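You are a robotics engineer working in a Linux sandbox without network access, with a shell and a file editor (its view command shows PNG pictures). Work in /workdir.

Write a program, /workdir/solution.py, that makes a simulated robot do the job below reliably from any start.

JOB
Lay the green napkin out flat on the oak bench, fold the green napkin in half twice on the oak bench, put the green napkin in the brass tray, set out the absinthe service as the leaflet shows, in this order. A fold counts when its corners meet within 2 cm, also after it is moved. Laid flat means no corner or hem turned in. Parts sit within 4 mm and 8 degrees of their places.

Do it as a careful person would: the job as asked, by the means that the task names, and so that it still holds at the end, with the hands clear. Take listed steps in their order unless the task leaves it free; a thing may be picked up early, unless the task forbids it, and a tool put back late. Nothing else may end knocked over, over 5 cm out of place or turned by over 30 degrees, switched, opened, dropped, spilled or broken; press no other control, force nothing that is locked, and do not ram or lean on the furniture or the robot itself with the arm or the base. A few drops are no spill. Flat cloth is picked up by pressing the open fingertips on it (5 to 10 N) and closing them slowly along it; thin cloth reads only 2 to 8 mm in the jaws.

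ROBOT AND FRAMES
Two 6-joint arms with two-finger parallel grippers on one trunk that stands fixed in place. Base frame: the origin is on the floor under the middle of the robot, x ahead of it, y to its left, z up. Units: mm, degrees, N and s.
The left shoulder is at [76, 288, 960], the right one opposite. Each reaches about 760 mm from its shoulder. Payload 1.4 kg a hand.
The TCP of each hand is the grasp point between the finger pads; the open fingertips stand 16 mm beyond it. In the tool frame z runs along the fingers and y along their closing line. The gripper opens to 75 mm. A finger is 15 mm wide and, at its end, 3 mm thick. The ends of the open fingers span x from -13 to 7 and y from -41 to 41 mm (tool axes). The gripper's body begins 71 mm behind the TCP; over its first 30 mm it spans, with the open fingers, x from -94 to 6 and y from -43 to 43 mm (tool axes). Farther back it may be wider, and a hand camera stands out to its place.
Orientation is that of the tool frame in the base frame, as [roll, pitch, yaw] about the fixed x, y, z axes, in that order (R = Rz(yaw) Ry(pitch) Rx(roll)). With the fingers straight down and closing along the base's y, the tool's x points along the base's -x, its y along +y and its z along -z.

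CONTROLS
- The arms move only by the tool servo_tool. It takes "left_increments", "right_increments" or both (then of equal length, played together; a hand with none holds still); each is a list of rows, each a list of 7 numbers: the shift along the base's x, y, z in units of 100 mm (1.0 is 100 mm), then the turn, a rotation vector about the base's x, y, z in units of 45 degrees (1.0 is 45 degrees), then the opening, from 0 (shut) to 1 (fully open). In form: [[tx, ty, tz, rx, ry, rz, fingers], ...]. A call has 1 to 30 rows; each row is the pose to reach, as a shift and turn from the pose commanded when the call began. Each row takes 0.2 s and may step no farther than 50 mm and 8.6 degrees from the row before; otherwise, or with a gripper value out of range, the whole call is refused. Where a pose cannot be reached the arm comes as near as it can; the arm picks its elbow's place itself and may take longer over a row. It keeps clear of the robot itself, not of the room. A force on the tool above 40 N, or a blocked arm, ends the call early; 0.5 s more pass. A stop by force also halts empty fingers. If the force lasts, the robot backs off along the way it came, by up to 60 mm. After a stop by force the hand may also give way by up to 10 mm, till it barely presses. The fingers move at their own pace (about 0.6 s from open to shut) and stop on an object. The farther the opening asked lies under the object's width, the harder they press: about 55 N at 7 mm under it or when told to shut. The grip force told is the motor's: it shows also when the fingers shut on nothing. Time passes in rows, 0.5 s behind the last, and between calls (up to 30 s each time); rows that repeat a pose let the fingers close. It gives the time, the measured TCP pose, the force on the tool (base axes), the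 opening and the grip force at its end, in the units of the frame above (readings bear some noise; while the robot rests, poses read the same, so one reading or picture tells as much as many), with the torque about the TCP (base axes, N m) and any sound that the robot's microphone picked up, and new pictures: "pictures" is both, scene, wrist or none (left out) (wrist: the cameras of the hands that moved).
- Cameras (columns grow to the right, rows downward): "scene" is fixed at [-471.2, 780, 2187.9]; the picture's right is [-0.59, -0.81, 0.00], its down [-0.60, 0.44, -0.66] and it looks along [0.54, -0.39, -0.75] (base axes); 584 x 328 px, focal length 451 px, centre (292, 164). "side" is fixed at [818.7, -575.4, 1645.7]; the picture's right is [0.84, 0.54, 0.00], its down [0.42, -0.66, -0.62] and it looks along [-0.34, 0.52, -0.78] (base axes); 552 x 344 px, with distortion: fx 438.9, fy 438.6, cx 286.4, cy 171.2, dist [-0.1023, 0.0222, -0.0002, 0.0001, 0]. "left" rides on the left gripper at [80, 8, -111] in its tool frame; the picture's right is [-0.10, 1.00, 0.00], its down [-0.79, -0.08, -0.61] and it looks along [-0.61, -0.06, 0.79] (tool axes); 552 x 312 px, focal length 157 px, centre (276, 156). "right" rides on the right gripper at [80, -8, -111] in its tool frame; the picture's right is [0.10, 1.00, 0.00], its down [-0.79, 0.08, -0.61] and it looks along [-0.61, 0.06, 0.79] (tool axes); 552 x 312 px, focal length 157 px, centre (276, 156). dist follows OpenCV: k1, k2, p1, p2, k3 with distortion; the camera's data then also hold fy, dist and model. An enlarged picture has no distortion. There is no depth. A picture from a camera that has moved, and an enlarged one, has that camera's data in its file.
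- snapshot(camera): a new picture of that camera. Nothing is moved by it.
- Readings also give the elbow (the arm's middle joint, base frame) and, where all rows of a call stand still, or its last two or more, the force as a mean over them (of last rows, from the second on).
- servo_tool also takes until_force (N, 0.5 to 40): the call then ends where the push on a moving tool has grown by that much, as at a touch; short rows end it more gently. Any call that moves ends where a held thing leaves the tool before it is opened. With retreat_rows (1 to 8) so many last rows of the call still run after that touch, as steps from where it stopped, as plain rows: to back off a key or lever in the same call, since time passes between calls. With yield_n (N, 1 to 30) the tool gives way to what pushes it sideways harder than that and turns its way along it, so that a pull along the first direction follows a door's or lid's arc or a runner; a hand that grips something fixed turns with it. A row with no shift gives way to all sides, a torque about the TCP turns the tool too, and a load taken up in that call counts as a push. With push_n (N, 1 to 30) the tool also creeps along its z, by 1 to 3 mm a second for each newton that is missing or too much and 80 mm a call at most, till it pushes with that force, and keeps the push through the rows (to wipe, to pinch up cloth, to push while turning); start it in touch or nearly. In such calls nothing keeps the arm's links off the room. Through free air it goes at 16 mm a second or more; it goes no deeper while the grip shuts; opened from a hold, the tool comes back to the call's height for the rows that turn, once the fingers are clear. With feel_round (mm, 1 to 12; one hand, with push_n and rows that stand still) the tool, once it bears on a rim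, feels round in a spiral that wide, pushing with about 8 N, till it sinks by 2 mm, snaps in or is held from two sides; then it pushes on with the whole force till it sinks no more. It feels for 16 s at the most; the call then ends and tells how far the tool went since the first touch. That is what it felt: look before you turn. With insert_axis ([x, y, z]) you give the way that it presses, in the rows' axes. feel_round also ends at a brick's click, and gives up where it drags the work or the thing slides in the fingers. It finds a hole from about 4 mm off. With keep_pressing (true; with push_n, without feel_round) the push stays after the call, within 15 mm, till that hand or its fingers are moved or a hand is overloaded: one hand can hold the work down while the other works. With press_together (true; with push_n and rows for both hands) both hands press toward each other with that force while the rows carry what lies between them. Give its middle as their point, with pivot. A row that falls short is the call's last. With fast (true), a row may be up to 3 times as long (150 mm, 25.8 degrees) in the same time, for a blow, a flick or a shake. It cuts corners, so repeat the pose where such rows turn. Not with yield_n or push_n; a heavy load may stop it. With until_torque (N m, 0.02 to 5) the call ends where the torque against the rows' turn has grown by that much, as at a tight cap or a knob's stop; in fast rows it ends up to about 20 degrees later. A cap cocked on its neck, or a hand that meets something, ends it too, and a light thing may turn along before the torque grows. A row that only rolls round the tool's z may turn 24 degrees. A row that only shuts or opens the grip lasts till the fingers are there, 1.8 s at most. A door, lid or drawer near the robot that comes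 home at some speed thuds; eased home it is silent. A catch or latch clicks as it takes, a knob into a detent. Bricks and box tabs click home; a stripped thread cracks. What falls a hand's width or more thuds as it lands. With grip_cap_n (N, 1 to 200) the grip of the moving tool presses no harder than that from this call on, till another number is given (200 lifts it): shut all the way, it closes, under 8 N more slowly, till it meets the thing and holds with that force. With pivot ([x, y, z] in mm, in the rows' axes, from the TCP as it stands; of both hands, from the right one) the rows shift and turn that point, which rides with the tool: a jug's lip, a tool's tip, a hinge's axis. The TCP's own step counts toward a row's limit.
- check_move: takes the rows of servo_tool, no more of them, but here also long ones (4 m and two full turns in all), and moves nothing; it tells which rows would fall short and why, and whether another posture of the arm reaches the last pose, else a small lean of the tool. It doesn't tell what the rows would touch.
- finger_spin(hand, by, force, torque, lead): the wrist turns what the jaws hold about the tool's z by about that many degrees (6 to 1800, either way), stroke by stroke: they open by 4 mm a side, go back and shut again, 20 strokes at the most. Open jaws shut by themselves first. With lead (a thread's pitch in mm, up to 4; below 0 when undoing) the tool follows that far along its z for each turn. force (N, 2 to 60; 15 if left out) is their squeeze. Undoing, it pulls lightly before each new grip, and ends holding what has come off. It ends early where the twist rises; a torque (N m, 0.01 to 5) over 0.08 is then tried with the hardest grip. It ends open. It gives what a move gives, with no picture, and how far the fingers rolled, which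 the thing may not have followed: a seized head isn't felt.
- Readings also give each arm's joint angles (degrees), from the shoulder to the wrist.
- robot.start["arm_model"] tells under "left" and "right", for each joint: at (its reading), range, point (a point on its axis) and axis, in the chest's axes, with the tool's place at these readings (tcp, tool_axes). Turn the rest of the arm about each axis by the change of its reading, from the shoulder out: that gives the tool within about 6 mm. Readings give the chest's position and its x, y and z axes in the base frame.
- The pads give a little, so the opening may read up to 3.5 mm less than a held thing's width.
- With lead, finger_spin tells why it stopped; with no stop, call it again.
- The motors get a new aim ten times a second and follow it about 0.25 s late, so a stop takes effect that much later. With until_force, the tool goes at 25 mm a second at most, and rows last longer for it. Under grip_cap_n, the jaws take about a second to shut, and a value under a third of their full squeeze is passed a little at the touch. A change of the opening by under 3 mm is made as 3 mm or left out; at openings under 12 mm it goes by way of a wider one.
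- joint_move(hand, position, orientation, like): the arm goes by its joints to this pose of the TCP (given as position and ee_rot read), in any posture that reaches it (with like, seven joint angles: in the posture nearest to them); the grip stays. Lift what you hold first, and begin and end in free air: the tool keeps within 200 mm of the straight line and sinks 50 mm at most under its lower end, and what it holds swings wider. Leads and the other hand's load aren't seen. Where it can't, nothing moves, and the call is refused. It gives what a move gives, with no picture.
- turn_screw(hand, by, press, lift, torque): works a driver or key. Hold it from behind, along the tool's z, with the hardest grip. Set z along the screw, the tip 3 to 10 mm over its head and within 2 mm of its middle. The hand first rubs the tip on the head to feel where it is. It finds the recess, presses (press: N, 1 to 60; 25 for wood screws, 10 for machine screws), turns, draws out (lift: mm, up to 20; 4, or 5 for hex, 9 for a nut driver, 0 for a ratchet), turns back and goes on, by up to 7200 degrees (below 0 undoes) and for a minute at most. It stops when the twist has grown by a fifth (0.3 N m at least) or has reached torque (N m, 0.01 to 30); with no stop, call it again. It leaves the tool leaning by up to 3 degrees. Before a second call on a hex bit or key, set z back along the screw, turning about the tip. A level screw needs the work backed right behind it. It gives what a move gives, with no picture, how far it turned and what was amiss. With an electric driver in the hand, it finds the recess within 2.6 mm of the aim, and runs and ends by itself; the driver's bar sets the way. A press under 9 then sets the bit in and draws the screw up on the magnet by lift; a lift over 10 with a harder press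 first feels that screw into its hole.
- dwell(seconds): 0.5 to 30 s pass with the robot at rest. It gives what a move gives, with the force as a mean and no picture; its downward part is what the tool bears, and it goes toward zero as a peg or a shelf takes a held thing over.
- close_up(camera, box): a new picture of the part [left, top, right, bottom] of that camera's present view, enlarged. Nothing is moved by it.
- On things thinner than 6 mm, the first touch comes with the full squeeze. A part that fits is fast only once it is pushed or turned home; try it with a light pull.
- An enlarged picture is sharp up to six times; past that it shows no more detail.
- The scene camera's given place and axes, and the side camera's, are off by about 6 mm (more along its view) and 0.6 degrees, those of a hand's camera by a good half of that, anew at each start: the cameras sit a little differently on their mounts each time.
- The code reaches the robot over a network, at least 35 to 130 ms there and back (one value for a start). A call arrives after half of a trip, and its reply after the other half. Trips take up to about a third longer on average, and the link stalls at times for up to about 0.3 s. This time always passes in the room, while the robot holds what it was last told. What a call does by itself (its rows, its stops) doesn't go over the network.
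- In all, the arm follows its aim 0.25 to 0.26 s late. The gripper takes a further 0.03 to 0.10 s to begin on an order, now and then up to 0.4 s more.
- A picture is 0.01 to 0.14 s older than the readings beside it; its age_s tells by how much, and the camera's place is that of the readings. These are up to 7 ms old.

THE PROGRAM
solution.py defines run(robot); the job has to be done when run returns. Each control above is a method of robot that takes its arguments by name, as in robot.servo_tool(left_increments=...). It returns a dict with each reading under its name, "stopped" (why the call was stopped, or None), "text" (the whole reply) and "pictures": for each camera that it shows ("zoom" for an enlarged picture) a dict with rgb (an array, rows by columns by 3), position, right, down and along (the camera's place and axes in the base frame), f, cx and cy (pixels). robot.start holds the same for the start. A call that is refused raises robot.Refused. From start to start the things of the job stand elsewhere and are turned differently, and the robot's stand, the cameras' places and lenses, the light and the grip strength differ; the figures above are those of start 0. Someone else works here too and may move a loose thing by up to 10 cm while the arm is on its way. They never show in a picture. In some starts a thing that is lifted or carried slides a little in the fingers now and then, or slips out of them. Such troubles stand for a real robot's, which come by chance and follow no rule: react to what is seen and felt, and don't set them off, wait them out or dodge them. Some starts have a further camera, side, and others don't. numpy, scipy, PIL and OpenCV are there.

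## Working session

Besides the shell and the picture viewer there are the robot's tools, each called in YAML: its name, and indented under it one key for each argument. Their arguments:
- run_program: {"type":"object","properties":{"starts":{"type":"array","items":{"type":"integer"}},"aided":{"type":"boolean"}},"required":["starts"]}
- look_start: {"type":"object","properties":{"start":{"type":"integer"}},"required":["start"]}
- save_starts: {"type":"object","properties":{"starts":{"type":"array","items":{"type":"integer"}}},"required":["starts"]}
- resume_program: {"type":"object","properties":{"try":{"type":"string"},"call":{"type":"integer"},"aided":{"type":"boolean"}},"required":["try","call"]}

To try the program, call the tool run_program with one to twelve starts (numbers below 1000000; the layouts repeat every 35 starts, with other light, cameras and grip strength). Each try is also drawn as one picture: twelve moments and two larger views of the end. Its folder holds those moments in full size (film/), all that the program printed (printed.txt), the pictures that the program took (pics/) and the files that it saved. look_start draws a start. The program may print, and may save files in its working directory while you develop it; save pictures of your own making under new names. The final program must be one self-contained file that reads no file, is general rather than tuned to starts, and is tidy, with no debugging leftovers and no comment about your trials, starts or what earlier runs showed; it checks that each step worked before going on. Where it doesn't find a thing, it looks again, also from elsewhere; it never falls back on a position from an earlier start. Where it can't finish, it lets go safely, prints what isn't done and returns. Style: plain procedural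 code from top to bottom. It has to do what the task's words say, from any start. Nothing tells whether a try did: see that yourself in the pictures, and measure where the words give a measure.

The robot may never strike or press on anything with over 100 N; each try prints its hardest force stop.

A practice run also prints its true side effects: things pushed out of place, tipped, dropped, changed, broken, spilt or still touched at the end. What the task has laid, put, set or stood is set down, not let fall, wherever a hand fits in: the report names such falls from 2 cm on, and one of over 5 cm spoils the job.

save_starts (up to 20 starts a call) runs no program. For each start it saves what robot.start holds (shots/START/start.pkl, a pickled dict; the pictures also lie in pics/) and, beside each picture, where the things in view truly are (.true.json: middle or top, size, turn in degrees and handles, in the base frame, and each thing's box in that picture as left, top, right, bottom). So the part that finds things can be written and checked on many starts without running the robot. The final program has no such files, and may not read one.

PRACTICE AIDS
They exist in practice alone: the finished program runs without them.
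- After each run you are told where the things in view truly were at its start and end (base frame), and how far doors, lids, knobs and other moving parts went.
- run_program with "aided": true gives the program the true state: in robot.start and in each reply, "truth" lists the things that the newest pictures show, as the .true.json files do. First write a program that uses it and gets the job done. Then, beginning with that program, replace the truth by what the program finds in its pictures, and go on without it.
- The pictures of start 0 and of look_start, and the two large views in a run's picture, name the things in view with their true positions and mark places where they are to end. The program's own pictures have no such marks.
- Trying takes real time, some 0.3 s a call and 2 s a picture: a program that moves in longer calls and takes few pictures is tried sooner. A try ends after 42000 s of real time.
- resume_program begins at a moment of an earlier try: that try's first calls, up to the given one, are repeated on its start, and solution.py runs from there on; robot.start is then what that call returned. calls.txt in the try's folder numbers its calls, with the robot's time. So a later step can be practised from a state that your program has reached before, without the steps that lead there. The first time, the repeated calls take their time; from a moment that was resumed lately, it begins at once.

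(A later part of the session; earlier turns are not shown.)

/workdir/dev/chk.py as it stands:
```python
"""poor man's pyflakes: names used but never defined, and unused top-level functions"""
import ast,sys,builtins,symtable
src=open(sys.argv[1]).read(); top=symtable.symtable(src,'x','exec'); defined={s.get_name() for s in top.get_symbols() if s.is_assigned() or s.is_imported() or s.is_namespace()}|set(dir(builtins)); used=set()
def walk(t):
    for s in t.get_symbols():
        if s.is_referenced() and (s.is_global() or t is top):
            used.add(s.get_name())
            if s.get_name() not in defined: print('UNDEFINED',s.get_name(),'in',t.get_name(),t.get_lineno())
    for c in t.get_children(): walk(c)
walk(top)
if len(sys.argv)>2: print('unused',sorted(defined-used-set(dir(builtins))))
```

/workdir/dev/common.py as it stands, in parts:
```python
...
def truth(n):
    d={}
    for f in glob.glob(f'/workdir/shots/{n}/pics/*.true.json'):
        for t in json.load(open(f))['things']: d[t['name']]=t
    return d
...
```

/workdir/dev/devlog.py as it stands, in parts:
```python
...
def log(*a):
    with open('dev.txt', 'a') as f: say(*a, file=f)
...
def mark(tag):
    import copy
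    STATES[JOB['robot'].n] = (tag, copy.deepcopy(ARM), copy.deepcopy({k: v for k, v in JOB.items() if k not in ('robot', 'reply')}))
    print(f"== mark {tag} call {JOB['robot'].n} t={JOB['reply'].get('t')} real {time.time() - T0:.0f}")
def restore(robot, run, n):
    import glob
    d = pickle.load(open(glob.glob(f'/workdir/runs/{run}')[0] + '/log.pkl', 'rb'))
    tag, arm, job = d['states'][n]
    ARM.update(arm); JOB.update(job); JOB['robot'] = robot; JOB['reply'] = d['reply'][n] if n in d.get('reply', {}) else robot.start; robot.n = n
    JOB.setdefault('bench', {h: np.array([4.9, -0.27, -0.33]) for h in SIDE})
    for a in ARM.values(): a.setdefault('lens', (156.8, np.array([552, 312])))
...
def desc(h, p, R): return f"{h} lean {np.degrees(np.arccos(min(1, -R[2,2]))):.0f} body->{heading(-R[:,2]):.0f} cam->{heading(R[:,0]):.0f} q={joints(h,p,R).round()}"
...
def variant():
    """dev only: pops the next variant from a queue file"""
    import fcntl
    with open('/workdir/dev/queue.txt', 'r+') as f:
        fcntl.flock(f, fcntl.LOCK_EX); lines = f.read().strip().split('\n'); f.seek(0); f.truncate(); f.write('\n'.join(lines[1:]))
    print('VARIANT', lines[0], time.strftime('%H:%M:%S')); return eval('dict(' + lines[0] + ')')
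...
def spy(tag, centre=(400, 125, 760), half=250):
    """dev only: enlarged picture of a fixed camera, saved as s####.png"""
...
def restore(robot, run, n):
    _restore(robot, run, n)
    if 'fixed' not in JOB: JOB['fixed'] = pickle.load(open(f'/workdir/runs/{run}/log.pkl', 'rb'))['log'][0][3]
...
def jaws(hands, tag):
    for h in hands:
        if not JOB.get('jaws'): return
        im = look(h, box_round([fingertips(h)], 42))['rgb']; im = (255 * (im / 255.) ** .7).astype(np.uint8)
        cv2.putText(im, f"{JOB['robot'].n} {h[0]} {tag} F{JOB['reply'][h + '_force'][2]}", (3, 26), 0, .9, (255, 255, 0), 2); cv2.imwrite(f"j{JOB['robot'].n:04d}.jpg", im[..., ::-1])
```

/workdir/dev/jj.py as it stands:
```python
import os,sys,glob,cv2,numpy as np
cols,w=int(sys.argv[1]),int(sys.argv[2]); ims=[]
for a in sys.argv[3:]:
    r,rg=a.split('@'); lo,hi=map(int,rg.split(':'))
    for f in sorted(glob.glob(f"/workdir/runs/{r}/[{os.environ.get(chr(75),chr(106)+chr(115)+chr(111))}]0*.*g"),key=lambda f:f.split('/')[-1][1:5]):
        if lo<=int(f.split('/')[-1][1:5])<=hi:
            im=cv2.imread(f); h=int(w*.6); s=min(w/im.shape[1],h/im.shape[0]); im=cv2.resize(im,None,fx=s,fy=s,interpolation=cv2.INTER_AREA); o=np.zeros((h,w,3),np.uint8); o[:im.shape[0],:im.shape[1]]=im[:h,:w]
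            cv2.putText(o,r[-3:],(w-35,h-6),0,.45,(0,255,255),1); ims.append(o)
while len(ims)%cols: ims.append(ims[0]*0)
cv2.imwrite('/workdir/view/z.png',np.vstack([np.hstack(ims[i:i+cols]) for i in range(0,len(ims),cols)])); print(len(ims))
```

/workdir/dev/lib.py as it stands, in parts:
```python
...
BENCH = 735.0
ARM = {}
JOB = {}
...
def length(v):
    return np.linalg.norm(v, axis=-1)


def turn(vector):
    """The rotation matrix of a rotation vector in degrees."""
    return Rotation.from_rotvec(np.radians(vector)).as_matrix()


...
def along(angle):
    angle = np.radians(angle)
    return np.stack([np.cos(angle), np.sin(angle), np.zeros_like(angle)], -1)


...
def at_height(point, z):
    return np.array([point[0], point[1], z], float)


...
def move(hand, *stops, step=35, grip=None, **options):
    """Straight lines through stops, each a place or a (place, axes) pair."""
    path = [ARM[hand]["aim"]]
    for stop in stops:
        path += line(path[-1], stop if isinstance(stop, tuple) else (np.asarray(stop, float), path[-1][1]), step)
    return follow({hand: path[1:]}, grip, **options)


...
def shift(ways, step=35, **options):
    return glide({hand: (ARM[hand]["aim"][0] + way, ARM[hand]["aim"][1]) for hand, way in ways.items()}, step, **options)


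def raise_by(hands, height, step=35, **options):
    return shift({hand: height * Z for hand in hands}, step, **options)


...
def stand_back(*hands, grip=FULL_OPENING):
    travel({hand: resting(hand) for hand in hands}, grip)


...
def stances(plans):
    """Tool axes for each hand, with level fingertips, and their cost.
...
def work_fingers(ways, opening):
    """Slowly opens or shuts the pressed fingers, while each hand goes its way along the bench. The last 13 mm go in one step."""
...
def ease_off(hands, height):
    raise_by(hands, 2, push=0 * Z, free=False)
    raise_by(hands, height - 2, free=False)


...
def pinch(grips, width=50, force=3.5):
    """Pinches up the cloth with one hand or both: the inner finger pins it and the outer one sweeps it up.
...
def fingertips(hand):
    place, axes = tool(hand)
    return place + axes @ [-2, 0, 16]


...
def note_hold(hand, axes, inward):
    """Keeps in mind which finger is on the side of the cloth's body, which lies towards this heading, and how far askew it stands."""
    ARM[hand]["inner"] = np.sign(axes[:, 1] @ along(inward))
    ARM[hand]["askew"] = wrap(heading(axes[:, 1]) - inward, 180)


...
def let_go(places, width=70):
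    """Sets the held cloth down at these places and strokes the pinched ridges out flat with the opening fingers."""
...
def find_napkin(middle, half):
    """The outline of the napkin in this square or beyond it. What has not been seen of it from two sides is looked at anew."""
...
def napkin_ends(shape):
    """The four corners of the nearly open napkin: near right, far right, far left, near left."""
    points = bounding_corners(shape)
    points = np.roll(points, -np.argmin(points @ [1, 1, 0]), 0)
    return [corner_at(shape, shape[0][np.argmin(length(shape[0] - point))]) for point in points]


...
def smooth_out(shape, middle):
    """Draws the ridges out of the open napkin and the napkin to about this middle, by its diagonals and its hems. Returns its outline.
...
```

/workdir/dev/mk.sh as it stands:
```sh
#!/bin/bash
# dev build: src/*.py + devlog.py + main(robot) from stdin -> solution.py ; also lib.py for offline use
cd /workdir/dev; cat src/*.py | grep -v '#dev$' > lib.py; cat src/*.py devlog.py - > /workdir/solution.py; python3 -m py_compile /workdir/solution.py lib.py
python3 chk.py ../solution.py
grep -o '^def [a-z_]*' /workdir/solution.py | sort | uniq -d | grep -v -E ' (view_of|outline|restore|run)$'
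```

```bash
cd /workdir/dev; rm -f ../view/z.png; cat ../runs/103*/dev.txt; K=j python3 jj.py 3 620 '103*@0:700'
```

```text
heap #123 [[436, 115, 736], [488, -4, 736], [492, 109, 806], [510, 226, 736]] 0.18 806.0
9
```

View /workdir/view/z.png

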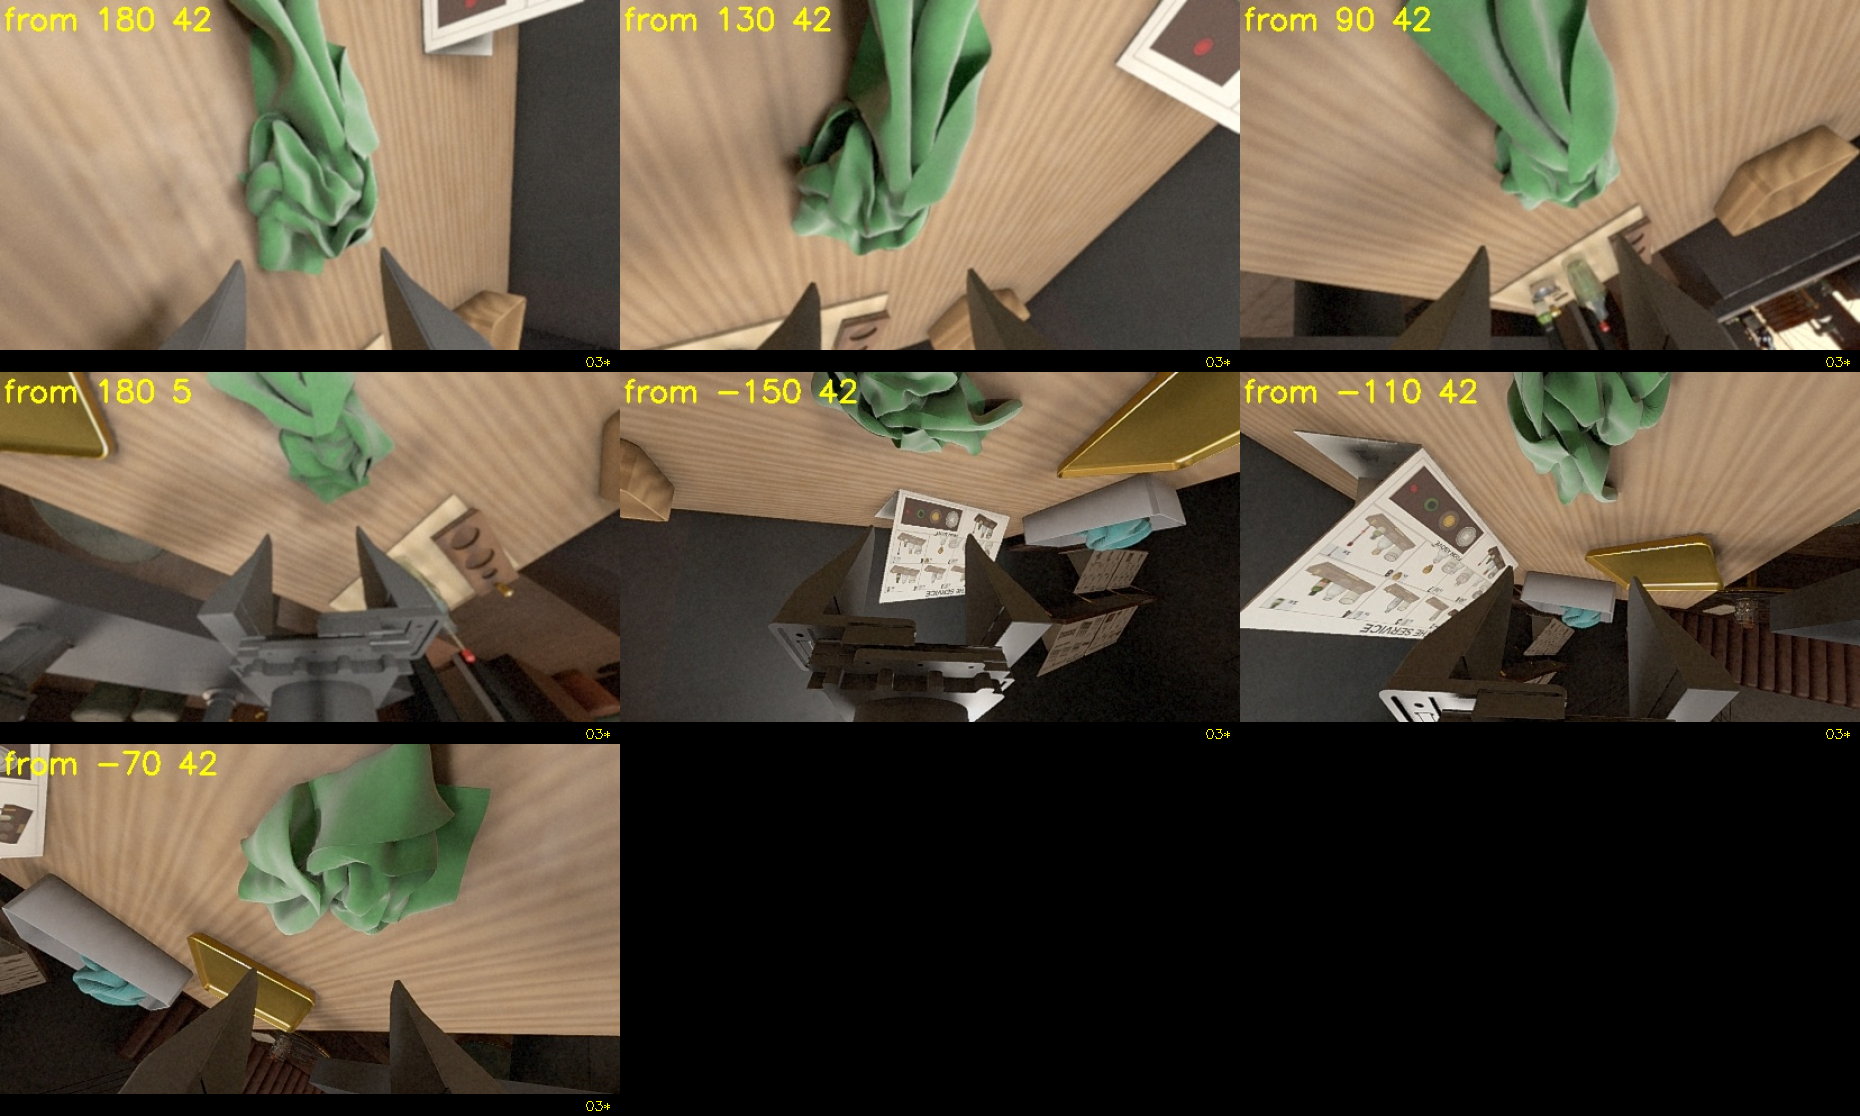

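```bash
cd /workdir/dev; cat > m_t1.py <<'E'
def side(tag, hand='left'):
    jaws([hand], tag); t = JOB['robot'].truth['green napkin']
    c = np.array(t['own_corners']); log(tag, JOB['robot'].n, 'tips', fingertips(hand).round(), c[3], 'diag', length(c[:2] - c[2:]).round(), ARM[hand]['opening'])
def main(robot):
    restore(robot, '102_start397', 251); hand = 'left'
    middle = np.array([430, JOB['lane'], BENCH])
    shape = find_napkin(middle, 210); JOB['shape'] = shape; stand_back('right'); mark('seen')
    end = napkin_ends(shape)[2]; log(end)
    inward = -135; tip = shape[0][np.argmin(shape[0] @ along(inward))]; near = shape[0][(shape[0] - tip) @ along(inward) < 5]; tip = near.mean(0) - 2 * along(inward); log(tip, len(near))
    spot = tip + (14 + 25) * along(inward)
    axes = stances({hand: (spot, [inward], spot, 0)})[0][hand]; note_hold(hand, axes, inward); log(desc(hand, at_height(spot, 751), axes))
    pinch({hand: (spot, axes)}); side('lifted'); mark('lifted')
    place, axes = ARM[hand]['aim']; f = place + 16 * axes[:, 2]
    for tilt in (25, 50):
        a = turn(tilt * along(inward + 90)) @ axes; log(desc(hand, f - 16 * a[:, 2], a), a[:, 2])
        move(hand, (f - 16 * a[:, 2], a), free=False); side(f'tilt{tilt}')
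    mark('tilted'); spy('tilted', f, 80)
    for k in range(5):
        shift({hand: 15 * along(inward) - (10 if k == 0 else 4) * Z}, 8, free=False); side(f'drag{k}')
    spy('dragged', fingertips(hand), 80)
    ARM[hand]['aim'] = ARM[hand]['aim']; move(hand, (ARM[hand]['aim'][0] + 8 * Z, axes), free=False); side('upright')
    let_go({hand: ARM[hand]['aim'][0]}); side('free'); spy('free', at_height(fingertips(hand), 740), 120)
E
./mk.sh < m_t1.py
```

```text
(no output)
```

resume_program:
  try: "102_start397"
  call: 251
  aided: true

```text
start 397: the program ran to its end; ended at 691 s after 62 calls; force stops 1, the hardest at 43 N; side effects: none; picture: runs/104_start397/film.png
truly, at the start (base frame, mm): green napkin middle [499.0, 104.0, 758.0], its own corners [[436.0, 115.0, 736.0], [488.0, -4.0, 736.0], [492.0, 109.0, 806.0], [510.0, 226.0, 736.0]], 18% lying open; oak bench top [587.0, 220.0, 735.0], turned -90.0 degrees; linen tray top [393.0, 393.0, 739.0], turned -65.0 degrees; walnut serving plank middle [502.0, -284.0, 766.0], turned -98.0 degrees; reservoir glass middle [402.0, -166.0, 789.0], turned -92.0 degrees; small carafe middle [385.0, -250.0, 800.0], turned -136.0 degrees; absinthe miniature middle [267.0, -246.0, 784.0], turned 146.0 degrees; dripper bowl middle [288.0, -116.0, 754.0], turned -153.0 degrees; absinthe sugar cube middle [359.0, -334.0, 752.0], turned -178.0 degrees; carafe stopper middle [252.0, -350.0, 759.0], turned -88.0 degrees; stirrer middle [351.0, -371.0, 803.0], turned -92.0 degrees; absinthe board middle [384.0, -260.0, 753.0], turned -92.0 degrees; brass tray middle [393.0, 393.0, 746.0], turned -65.0 degrees
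truly, at the end (base frame, mm): green napkin middle [454.0, 151.0, 737.0], its own corners [[276.0, 322.0, 736.0], [274.0, -18.0, 736.0], [638.0, -31.0, 736.0], [552.0, 246.0, 743.0]], 83% lying open; oak bench top [587.0, 220.0, 735.0], turned -90.0 degrees; linen tray top [369.0, 480.0, 739.0], turned -61.0 degrees; walnut serving plank middle [502.0, -284.0, 766.0], turned -98.0 degrees; reservoir glass middle [402.0, -166.0, 789.0], turned -92.0 degrees; small carafe middle [385.0, -250.0, 800.0], turned -136.0 degrees; absinthe miniature middle [267.0, -246.0, 784.0], turned 146.0 degrees; dripper bowl middle [314.0, -185.0, 756.0], turned 166.0 degrees; absinthe sugar cube middle [359.0, -334.0, 752.0], turned -178.0 degrees; carafe stopper middle [252.0, -350.0, 759.0], turned -88.0 degrees; stirrer middle [350.0, -371.0, 803.0], turned -92.0 degrees; absinthe board middle [384.0, -260.0, 753.0], turned -92.0 degrees; brass tray middle [369.0, 480.0, 746.0], turned -61.0 degrees; absinthe leaflet middle [833.0, 368.0, 868.0], turned -96.0 degrees
```

```bash
cd /workdir/dev; rm -f ../view/z.png; cat ../runs/104*/dev.txt | cut -c1-200; K=js python3 jj.py 4 470 '104*@0:700'
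```

```text
== mark seen call 272 t=629.7 real 752
{'tip': array([611.55, 280.43, 736.  ]), 'inward': np.float64(-154.77538589210351), 'fault': np.float64(9.369516436676095), 'sharp': np.False_, 'askew': np.int64(-36)}
[597.42 292.74 736.  ] 58
left lean 12 body->135 cam->135 q=[  5.  67.  53.  51.  82. -40.]
lifted 286 tips [558. 252. 769.] [540. 238. 747.] diag [520. 427.] 2.0
== mark lifted call 286 t=654.2 real 795
left lean 28 body->-162 cam->130 q=[ 13.  47.  89.  20. 104. -37.] [ 0.44  0.15 -0.89]
tilt25 288 tips [556. 254. 769.] [544. 245. 745.] diag [521. 434.] 1.8
left lean 51 body->-151 cam->126 q=[ 21.  48. 105. -11. 127. -43.] [ 0.68  0.38 -0.63]
tilt50 290 tips [556. 252. 769.] [549. 249. 748.] diag [520. 441.] 1.8
== mark tilted call 290 t=659.4 real 809
tilted #291 [[236, 306, 736], [232, -57, 736], [602, -64, 736], [549, 249, 748]] 0.94 780.0
drag0 293 tips [544. 243. 758.] [539. 241. 737.] diag [521. 428.] 1.8
drag1 295 tips [535. 232. 754.] [539. 241. 736.] diag [521. 428.] 1.8
drag2 297 tips [526. 220. 750.] [538. 234. 739.] diag [521. 422.] 1.8
drag3 299 tips [516. 209. 747.] [535. 228. 736.] diag [520. 416.] 1.8
drag4 301 tips [503. 200. 742.] [522. 219. 745.] diag [521. 400.] 1.8
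dragged #302 [[236, 307, 736], [232, -57, 736], [602, -64, 736], [522, 219, 745]] 0.88 754.0
upright 304 tips [496. 191. 745.] [513. 209. 743.] diag [520. 387.] 2.0
free 312 tips [516. 219. 826.] [552. 246. 743.] diag [506. 383.] 70.2
free #313 [[276, 322, 736], [274, -18, 736], [638, -31, 736], [552, 246, 743]] 0.83 757.0
16
```

View /workdir/view/z.png

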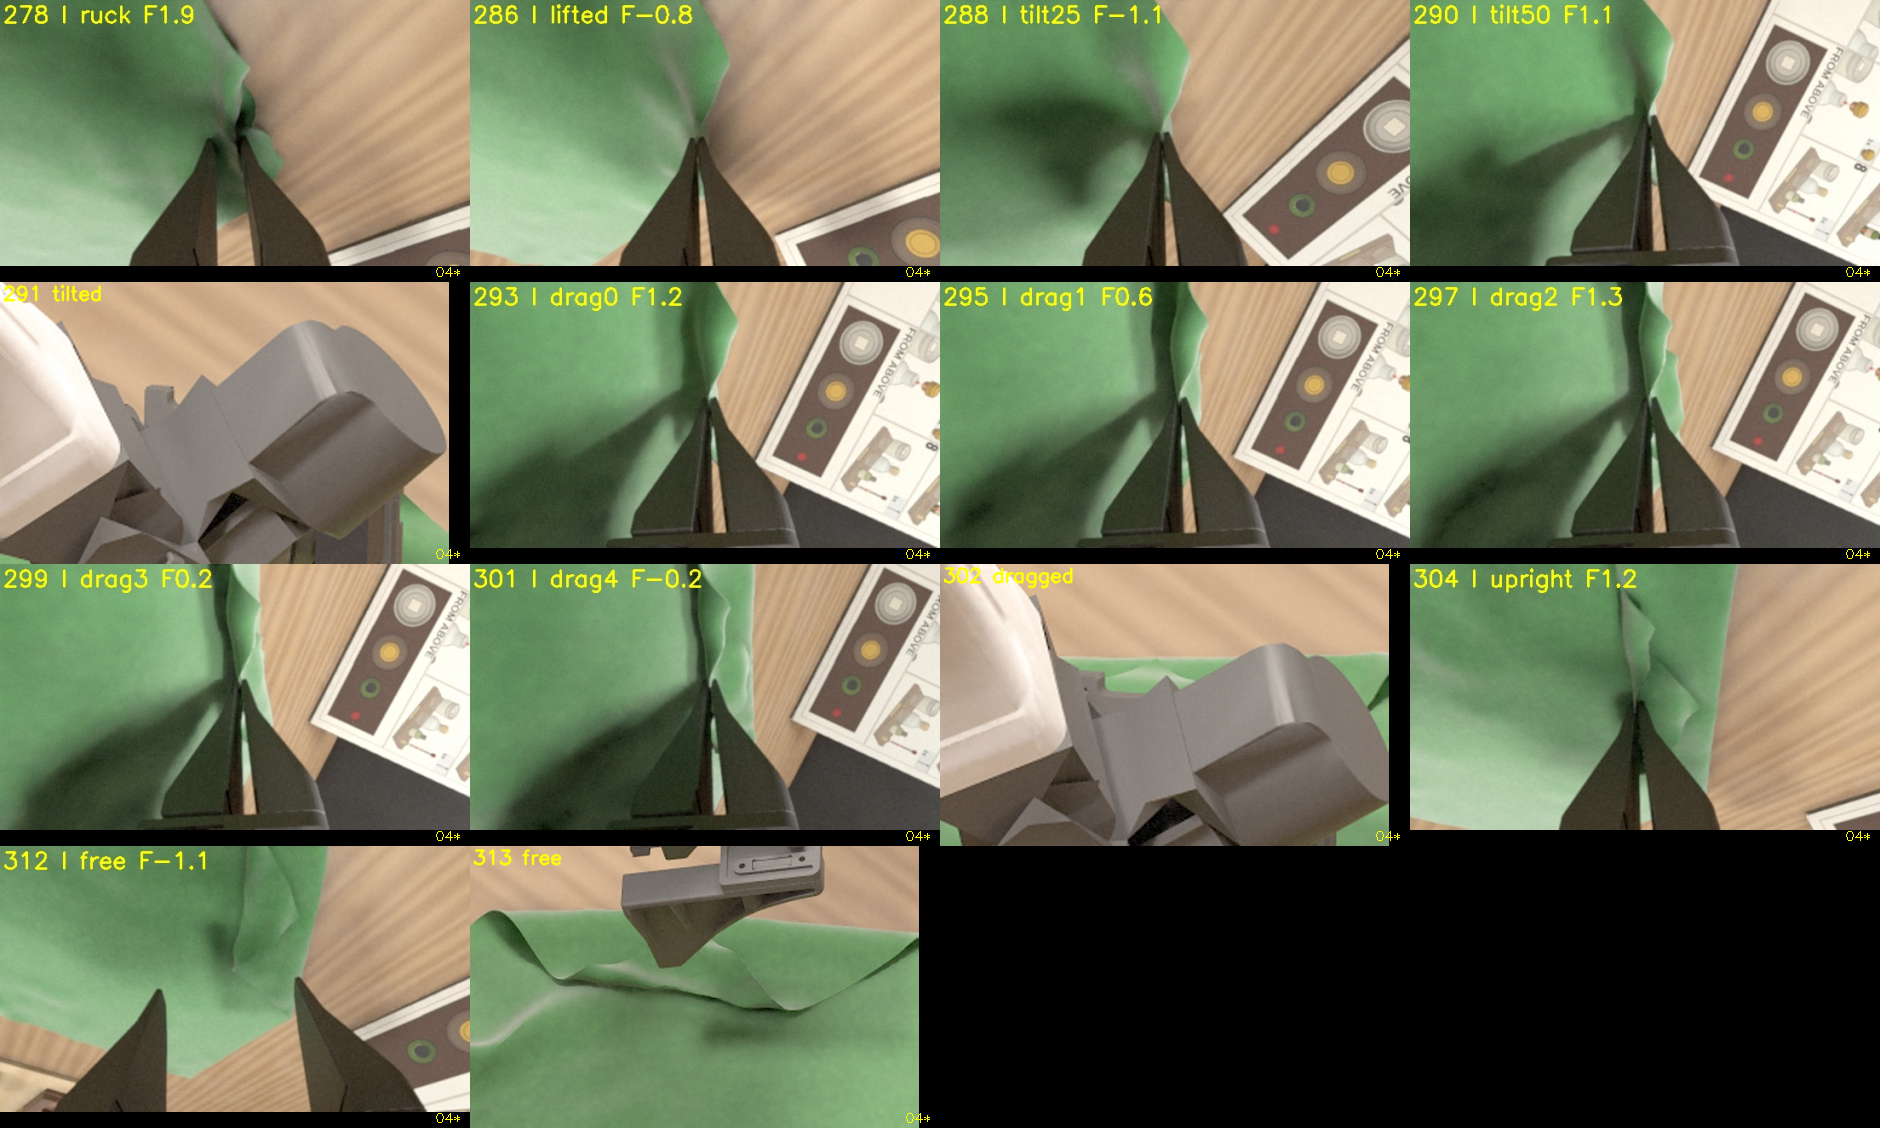

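```bash
cd /workdir/dev; cat > m_t2.py <<'E'
def side(tag, hand='left'):
    jaws([hand], tag); t = JOB['robot'].truth['green napkin']
    c = np.array(t['own_corners']); log(tag, JOB['robot'].n, 'tips', fingertips(hand).round(), c[3], 'diag', length(c[:2] - c[2:]).round(), ARM[hand]['opening'])
def main(robot):
    restore(robot, '104_start397', 286); hand = 'left'; inward = -135; v = variant()
    place, axes = ARM[hand]['aim']; f = at_height(place + 16 * axes[:, 2], BENCH)
    def at(way, height, tilt):
        a = turn(tilt * along(inward + 90)) @ axes
        return f + way * along(inward) + height * Z - 16 * a[:, 2], a
    move(hand, at(-10, 30, v['tilt']), step=15, free=False); side('out')
    move(hand, at(5, 19, v['tilt']), at(20, 14, v['tilt']), at(26, 5, 0), step=6, free=False); side('swept')
    raise_by([hand], -5, push=-2.5 * Z, free=False); side('pressed')
    work_fingers({hand: -25 * along(inward)}, 50); side('opened')
    ease_off([hand], 90); side('free'); spy('free', at_height(fingertips(hand), 740), 120)
    middle = np.array([430, JOB['lane'], BENCH]); shape = find_napkin(middle, 210); log(napkin_ends(shape)[2]); smooth_out(shape, middle)
E
./mk.sh < m_t2.py; printf 'tilt=25\ntilt=0\n' > queue.txt
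```

```text
(no output)
```

resume_program:
  try: "104_start397"
  call: 286
  aided: true

```text
start 397: the program ran to its end; ended at 797 s after 63 calls; force stops 0; side effects: none; picture: runs/105_start397/film.png
truly, at the start (base frame, mm): green napkin middle [499.0, 104.0, 758.0], its own corners [[436.0, 115.0, 736.0], [488.0, -4.0, 736.0], [492.0, 109.0, 806.0], [510.0, 226.0, 736.0]], 18% lying open; oak bench top [587.0, 220.0, 735.0], turned -90.0 degrees; linen tray top [393.0, 393.0, 739.0], turned -65.0 degrees; walnut serving plank middle [502.0, -284.0, 766.0], turned -98.0 degrees; reservoir glass middle [402.0, -166.0, 789.0], turned -92.0 degrees; small carafe middle [385.0, -250.0, 800.0], turned -136.0 degrees; absinthe miniature middle [267.0, -246.0, 784.0], turned 146.0 degrees; dripper bowl middle [288.0, -116.0, 754.0], turned -153.0 degrees; absinthe sugar cube middle [359.0, -334.0, 752.0], turned -178.0 degrees; carafe stopper middle [252.0, -350.0, 759.0], turned -88.0 degrees; stirrer middle [351.0, -371.0, 803.0], turned -92.0 degrees; absinthe board middle [384.0, -260.0, 753.0], turned -92.0 degrees; brass tray middle [393.0, 393.0, 746.0], turned -65.0 degrees
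truly, at the end (base frame, mm): green napkin middle [435.0, 127.0, 737.0], its own corners [[251.0, 316.0, 736.0], [252.0, -42.0, 736.0], [618.0, -67.0, 736.0], [561.0, 243.0, 736.0]], 91% lying open; oak bench top [587.0, 220.0, 735.0], turned -90.0 degrees; linen tray top [369.0, 480.0, 739.0], turned -61.0 degrees; walnut serving plank middle [502.0, -284.0, 766.0], turned -98.0 degrees; reservoir glass middle [402.0, -166.0, 789.0], turned -92.0 degrees; small carafe middle [385.0, -250.0, 800.0], turned -136.0 degrees; absinthe miniature middle [267.0, -246.0, 784.0], turned 146.0 degrees; dripper bowl middle [314.0, -185.0, 756.0], turned 166.0 degrees; absinthe sugar cube middle [359.0, -334.0, 752.0], turned -178.0 degrees; carafe stopper middle [252.0, -350.0, 759.0], turned -88.0 degrees; stirrer middle [350.0, -371.0, 803.0], turned -92.0 degrees; absinthe board middle [384.0, -260.0, 753.0], turned -92.0 degrees; brass tray middle [369.0, 480.0, 746.0], turned -61.0 degrees; small wooden bin middle [789.0, -313.0, 772.0], turned -104.0 degrees
0.91
```

```bash
cd /workdir/dev; rm -f ../view/z.png; cat ../runs/105*/dev.txt | cut -c1-150 | grep -v stroke; K=jso python3 jj.py 4 470 '105*@0:700'
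```

```text
VARIANT tilt=25 07:55:49
out 288 tips [562. 260. 766.] [550. 252. 742.] diag [521. 443.] 1.8
swept 290 tips [542. 236. 741.] [536. 235. 735.] diag [520. 422.] 2.0
pressed 292 tips [541. 235. 739.] [536. 235. 735.] diag [520. 422.] 2.0
opened 294 tips [555. 248. 739.] [566. 264. 735.] diag [518. 434.] 49.7
free 297 tips [556. 256. 828.] [567. 263. 736.] diag [517. 433.] 49.7
free #298 [[258, 320, 736], [255, -37, 736], [623, -46, 736], [567, 263, 736]] 0.92 757.0
{'tip': array([573.35, 282.79, 736.  ]), 'inward': np.float64(-135.2837944953786), 'fault': 10.0, 'sharp': False, 'askew': 0}
   lacks [90. 18.] [1, 1, 0, 1] [35. 22. 58. 24.]
   flat? 0.913 [[266.0, -32.0], [632.0, -38.0], [641.0, 333.0], [268.0, 323.0]] [ 2.  2. 76.  2.] [355. 366. 371. 373.] [0, 46, 38, 1]
   pulled 8 4
   pulled 4 1
   sides [318. 358. 367. 315.] diag [530. 420.] h [0. 0. 0. 0.]
   travel 2 13 11
   lacks [100.   4.] [1, 1, 0, 1] [34. 14. 67. 19.]
   flat? 0.905 [[265.0, -42.0], [627.0, -59.0], [635.0, 313.0], [259.0, 318.0]] [ 2.  2. 76.  2.] [360. 363. 372. 376.] [6, 47, 40, 4]
12
```

View /workdir/view/z.png

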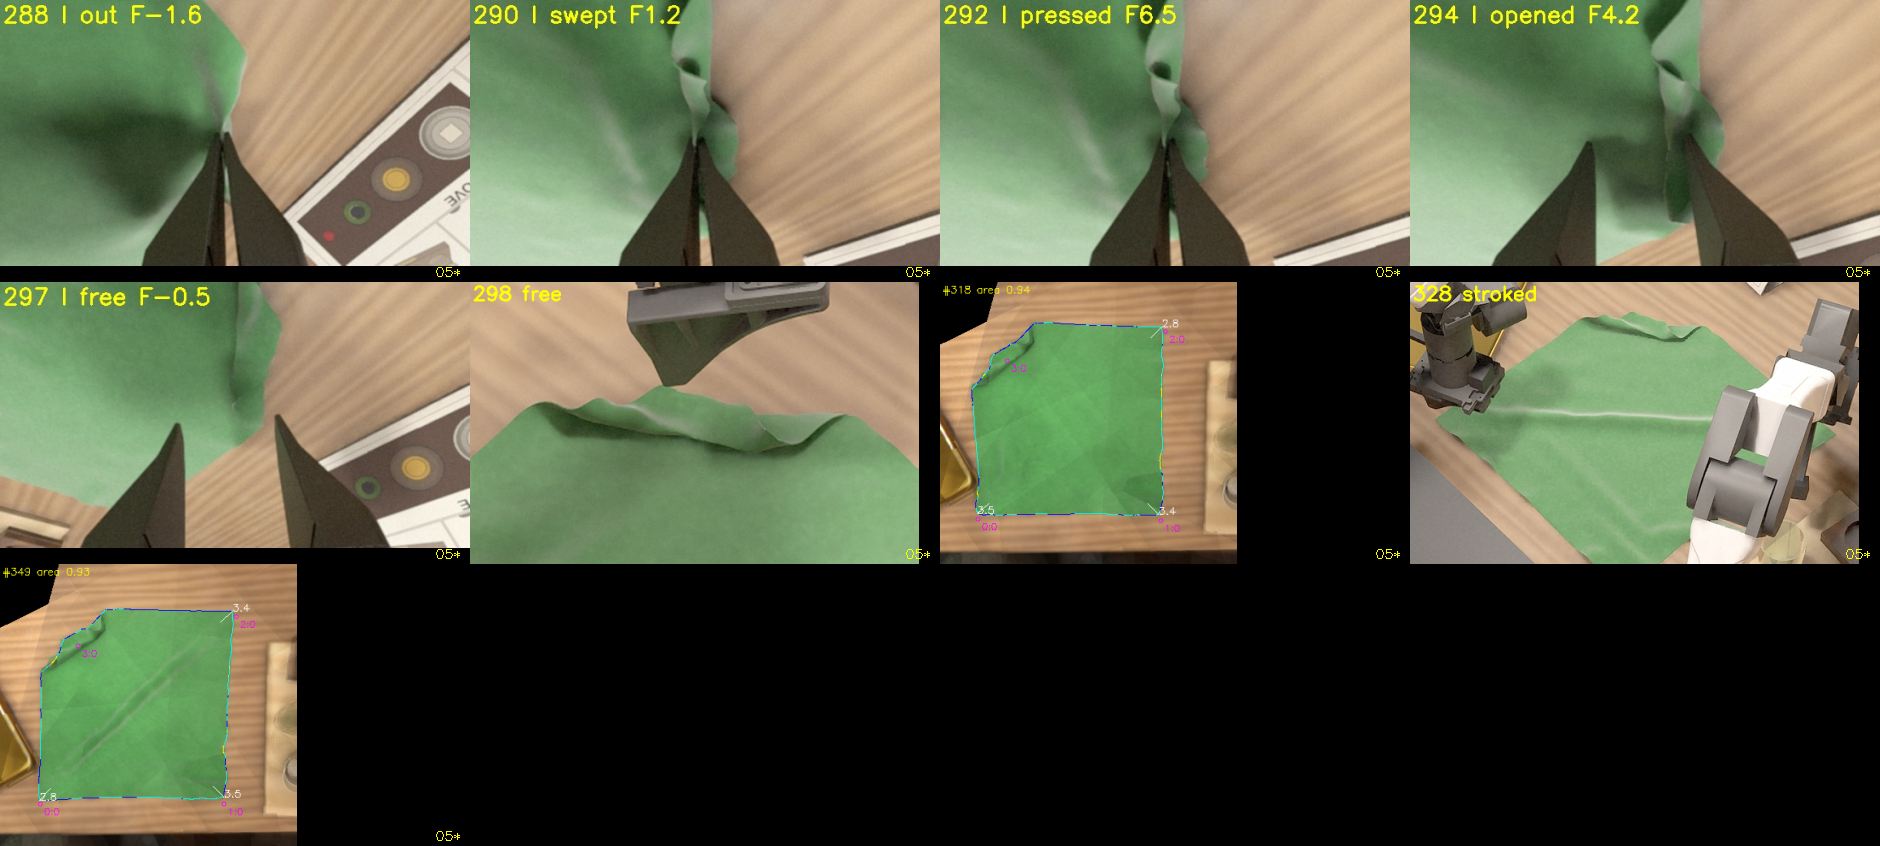

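```bash
cd /workdir/dev; cat > m_t2.py <<'E'
def side(tag, hand='left'):
    jaws([hand], tag); t = JOB['robot'].truth['green napkin']
    c = np.array(t['own_corners']); d = c[3] + (10, 9, 0) - fingertips(hand); log(tag, JOB['robot'].n, 'tips', fingertips(hand).round(), 'out', round(d @ along(45)), 'up', round(d[2]), 'diag', length(c[:2] - c[2:]).round(), ARM[hand]['opening'])
def main(robot):
    restore(robot, '104_start397', 286); hand = 'left'; inward = -135; v = variant(); T = v['tilt']
    place, axes = ARM[hand]['aim']; f = at_height(place + 16 * axes[:, 2], BENCH)
    def at(way, height, tilt):
        a = turn(tilt * along(inward + 90)) @ axes
        return f + way * along(inward) + height * Z - 16 * a[:, 2], a
    move(hand, at(0, 34, T), step=15, free=False); side('tilted')
    move(hand, at(15, 22, T), at(40, 16, T), step=8, free=False); side('in40')
    move(hand, at(70, 10, T), step=8, free=False); side('in70')
    move(hand, at(v['far'], 7, T), step=8, free=False); side('in')
    move(hand, at(60, 30, T), at(-25, 30, T), step=12, free=False); side('out')
    move(hand, at(-15, 14, T), at(0, 5, T), step=6, free=False); side('swept')
    move(hand, at(0, 4, 0), step=6, free=False); side('upright')
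    raise_by([hand], -4, push=-2.5 * Z, free=False); mark('pressed')
    work_fingers({hand: -25 * along(inward)}, 50); side('opened')
    ease_off([hand], 90); side('free'); spy('free', at_height(fingertips(hand), 740), 120); mark('free')
E
./mk.sh < m_t2.py; printf 'tilt=45,far=100\ntilt=0,far=100\n' > queue.txt
```

```text
(no output)
```

resume_program:
  try: "104_start397"
  call: 286
  aided: true

```text
start 397: the program ran to its end; ended at 690 s after 21 calls; force stops 0; side effects: none; picture: runs/106_start397/film.png
truly, at the start (base frame, mm): green napkin middle [499.0, 104.0, 758.0], its own corners [[436.0, 115.0, 736.0], [488.0, -4.0, 736.0], [492.0, 109.0, 806.0], [510.0, 226.0, 736.0]], 18% lying open; oak bench top [587.0, 220.0, 735.0], turned -90.0 degrees; linen tray top [393.0, 393.0, 739.0], turned -65.0 degrees; walnut serving plank middle [502.0, -284.0, 766.0], turned -98.0 degrees; reservoir glass middle [402.0, -166.0, 789.0], turned -92.0 degrees; small carafe middle [385.0, -250.0, 800.0], turned -136.0 degrees; absinthe miniature middle [267.0, -246.0, 784.0], turned 146.0 degrees; dripper bowl middle [288.0, -116.0, 754.0], turned -153.0 degrees; absinthe sugar cube middle [359.0, -334.0, 752.0], turned -178.0 degrees; carafe stopper middle [252.0, -350.0, 759.0], turned -88.0 degrees; stirrer middle [351.0, -371.0, 803.0], turned -92.0 degrees; absinthe board middle [384.0, -260.0, 753.0], turned -92.0 degrees; brass tray middle [393.0, 393.0, 746.0], turned -65.0 degrees
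truly, at the end (base frame, mm): green napkin middle [456.0, 152.0, 737.0], its own corners [[272.0, 319.0, 736.0], [272.0, -26.0, 736.0], [639.0, -33.0, 736.0], [588.0, 281.0, 736.0]], 91% lying open; oak bench top [587.0, 220.0, 735.0], turned -90.0 degrees; linen tray top [369.0, 480.0, 739.0], turned -61.0 degrees; walnut serving plank middle [502.0, -284.0, 766.0], turned -98.0 degrees; reservoir glass middle [402.0, -166.0, 789.0], turned -92.0 degrees; small carafe middle [385.0, -250.0, 800.0], turned -136.0 degrees; absinthe miniature middle [267.0, -246.0, 784.0], turned 146.0 degrees; dripper bowl middle [314.0, -185.0, 756.0], turned 166.0 degrees; absinthe sugar cube middle [359.0, -334.0, 752.0], turned -178.0 degrees; carafe stopper middle [252.0, -350.0, 759.0], turned -88.0 degrees; stirrer middle [350.0, -371.0, 803.0], turned -92.0 degrees; absinthe leaflet middle [833.0, 368.0, 868.0], turned -96.0 degrees; absinthe board middle [384.0, -260.0, 753.0], turned -92.0 degrees; brass tray middle [369.0, 480.0, 746.0], turned -61.0 degrees
```

resume_program:
  try: "104_start397"
  call: 286
  aided: true

```text
start 397: the program ran to its end; ended at 684 s after 21 calls; force stops 0; side effects: none; picture: runs/107_start397/film.png
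truly, at the start (base frame, mm): green napkin middle [499.0, 104.0, 758.0], its own corners [[436.0, 115.0, 736.0], [488.0, -4.0, 736.0], [492.0, 109.0, 806.0], [510.0, 226.0, 736.0]], 18% lying open; oak bench top [587.0, 220.0, 735.0], turned -90.0 degrees; linen tray top [393.0, 393.0, 739.0], turned -65.0 degrees; walnut serving plank middle [502.0, -284.0, 766.0], turned -98.0 degrees; reservoir glass middle [402.0, -166.0, 789.0], turned -92.0 degrees; small carafe middle [385.0, -250.0, 800.0], turned -136.0 degrees; absinthe miniature middle [267.0, -246.0, 784.0], turned 146.0 degrees; dripper bowl middle [288.0, -116.0, 754.0], turned -153.0 degrees; absinthe sugar cube middle [359.0, -334.0, 752.0], turned -178.0 degrees; carafe stopper middle [252.0, -350.0, 759.0], turned -88.0 degrees; stirrer middle [351.0, -371.0, 803.0], turned -92.0 degrees; absinthe board middle [384.0, -260.0, 753.0], turned -92.0 degrees; brass tray middle [393.0, 393.0, 746.0], turned -65.0 degrees
truly, at the end (base frame, mm): green napkin middle [458.0, 152.0, 737.0], its own corners [[272.0, 316.0, 736.0], [273.0, -26.0, 736.0], [641.0, -32.0, 736.0], [583.0, 280.0, 735.0]], 92% lying open; oak bench top [587.0, 220.0, 735.0], turned -90.0 degrees; linen tray top [369.0, 480.0, 739.0], turned -61.0 degrees; walnut serving plank middle [502.0, -284.0, 766.0], turned -98.0 degrees; reservoir glass middle [402.0, -166.0, 789.0], turned -92.0 degrees; small carafe middle [385.0, -250.0, 800.0], turned -136.0 degrees; absinthe miniature middle [267.0, -246.0, 784.0], turned 146.0 degrees; dripper bowl middle [314.0, -185.0, 756.0], turned 166.0 degrees; absinthe sugar cube middle [359.0, -334.0, 752.0], turned -178.0 degrees; carafe stopper middle [252.0, -350.0, 759.0], turned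 -88.0 degrees; stirrer middle [350.0, -371.0, 803.0], turned -92.0 degrees; absinthe leaflet middle [833.0, 368.0, 868.0], turned -96.0 degrees; absinthe board middle [384.0, -260.0, 753.0], turned -92.0 degrees; brass tray middle [369.0, 480.0, 746.0], turned -61.0 degrees
```

```bash
cd /workdir/dev; rm -f ../view/z.png; cat ../runs/10[67]*/dev.txt | cut -c1-150 | grep -v -E "stroke|mark"; K=jso python3 jj.py 6 310 '106*@0:700' '107*@0:700'
```

```text
VARIANT tilt=45,far=100 07:59:24
tilted 288 tips [556. 253. 767.] out 5 up -21 diag [520. 440.] 1.8
in40 290 tips [530. 224. 753.] out 29 up -17 diag [520. 425.] 1.8
in70 292 tips [508. 203. 746.] out 41 up 1 diag [520. 407.] 1.8
in 294 tips [487. 182. 743.] out 41 up -2 diag [520. 377.] 1.8
out 296 tips [571. 271. 764.] out 7 up -28 diag [520. 451.] 1.8
swept 298 tips [556. 253. 741.] out 18 up -5 diag [520. 438.] 1.8
upright 300 tips [560. 254. 741.] out 11 up -6 diag [520. 435.] 2.0
opened 303 tips [573. 265. 739.] out 34 up -4 diag [509. 442.] 49.7
free 306 tips [576. 269. 831.] out 30 up -95 diag [509. 441.] 49.7
free #307 [[272, 319, 736], [272, -26, 736], [639, -33, 736], [588, 281, 736]] 0.91 758.0
VARIANT tilt=0,far=100 08:01:26
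tilted 288 tips [557. 254. 770.] out -8 up -21 diag [520. 429.] 2.0
in40 290 tips [530. 226. 752.] out 20 up -17 diag [520. 417.] 2.0
in70 292 tips [508. 205. 747.] out 38 up -5 diag [520. 405.] 2.0
in 294 tips [487. 184. 743.] out 40 up -5 diag [520. 377.] 2.0
out 296 tips [574. 270. 765.] out -9 up -29 diag [521. 439.] 2.0
swept 298 tips [557. 255. 743.] out 8 up -8 diag [521. 433.] 2.0
upright 300 tips [557. 254. 741.] out 7 up -6 diag [521. 431.] 2.0
opened 303 tips [573. 265. 739.] out 30 up -4 diag [508. 437.] 49.7
free 306 tips [575. 272. 830.] out 25 up -95 diag [507. 436.] 49.7
free #307 [[272, 316, 736], [273, -26, 736], [641, -32, 736], [583, 280, 735]] 0.92 757.0
24
```

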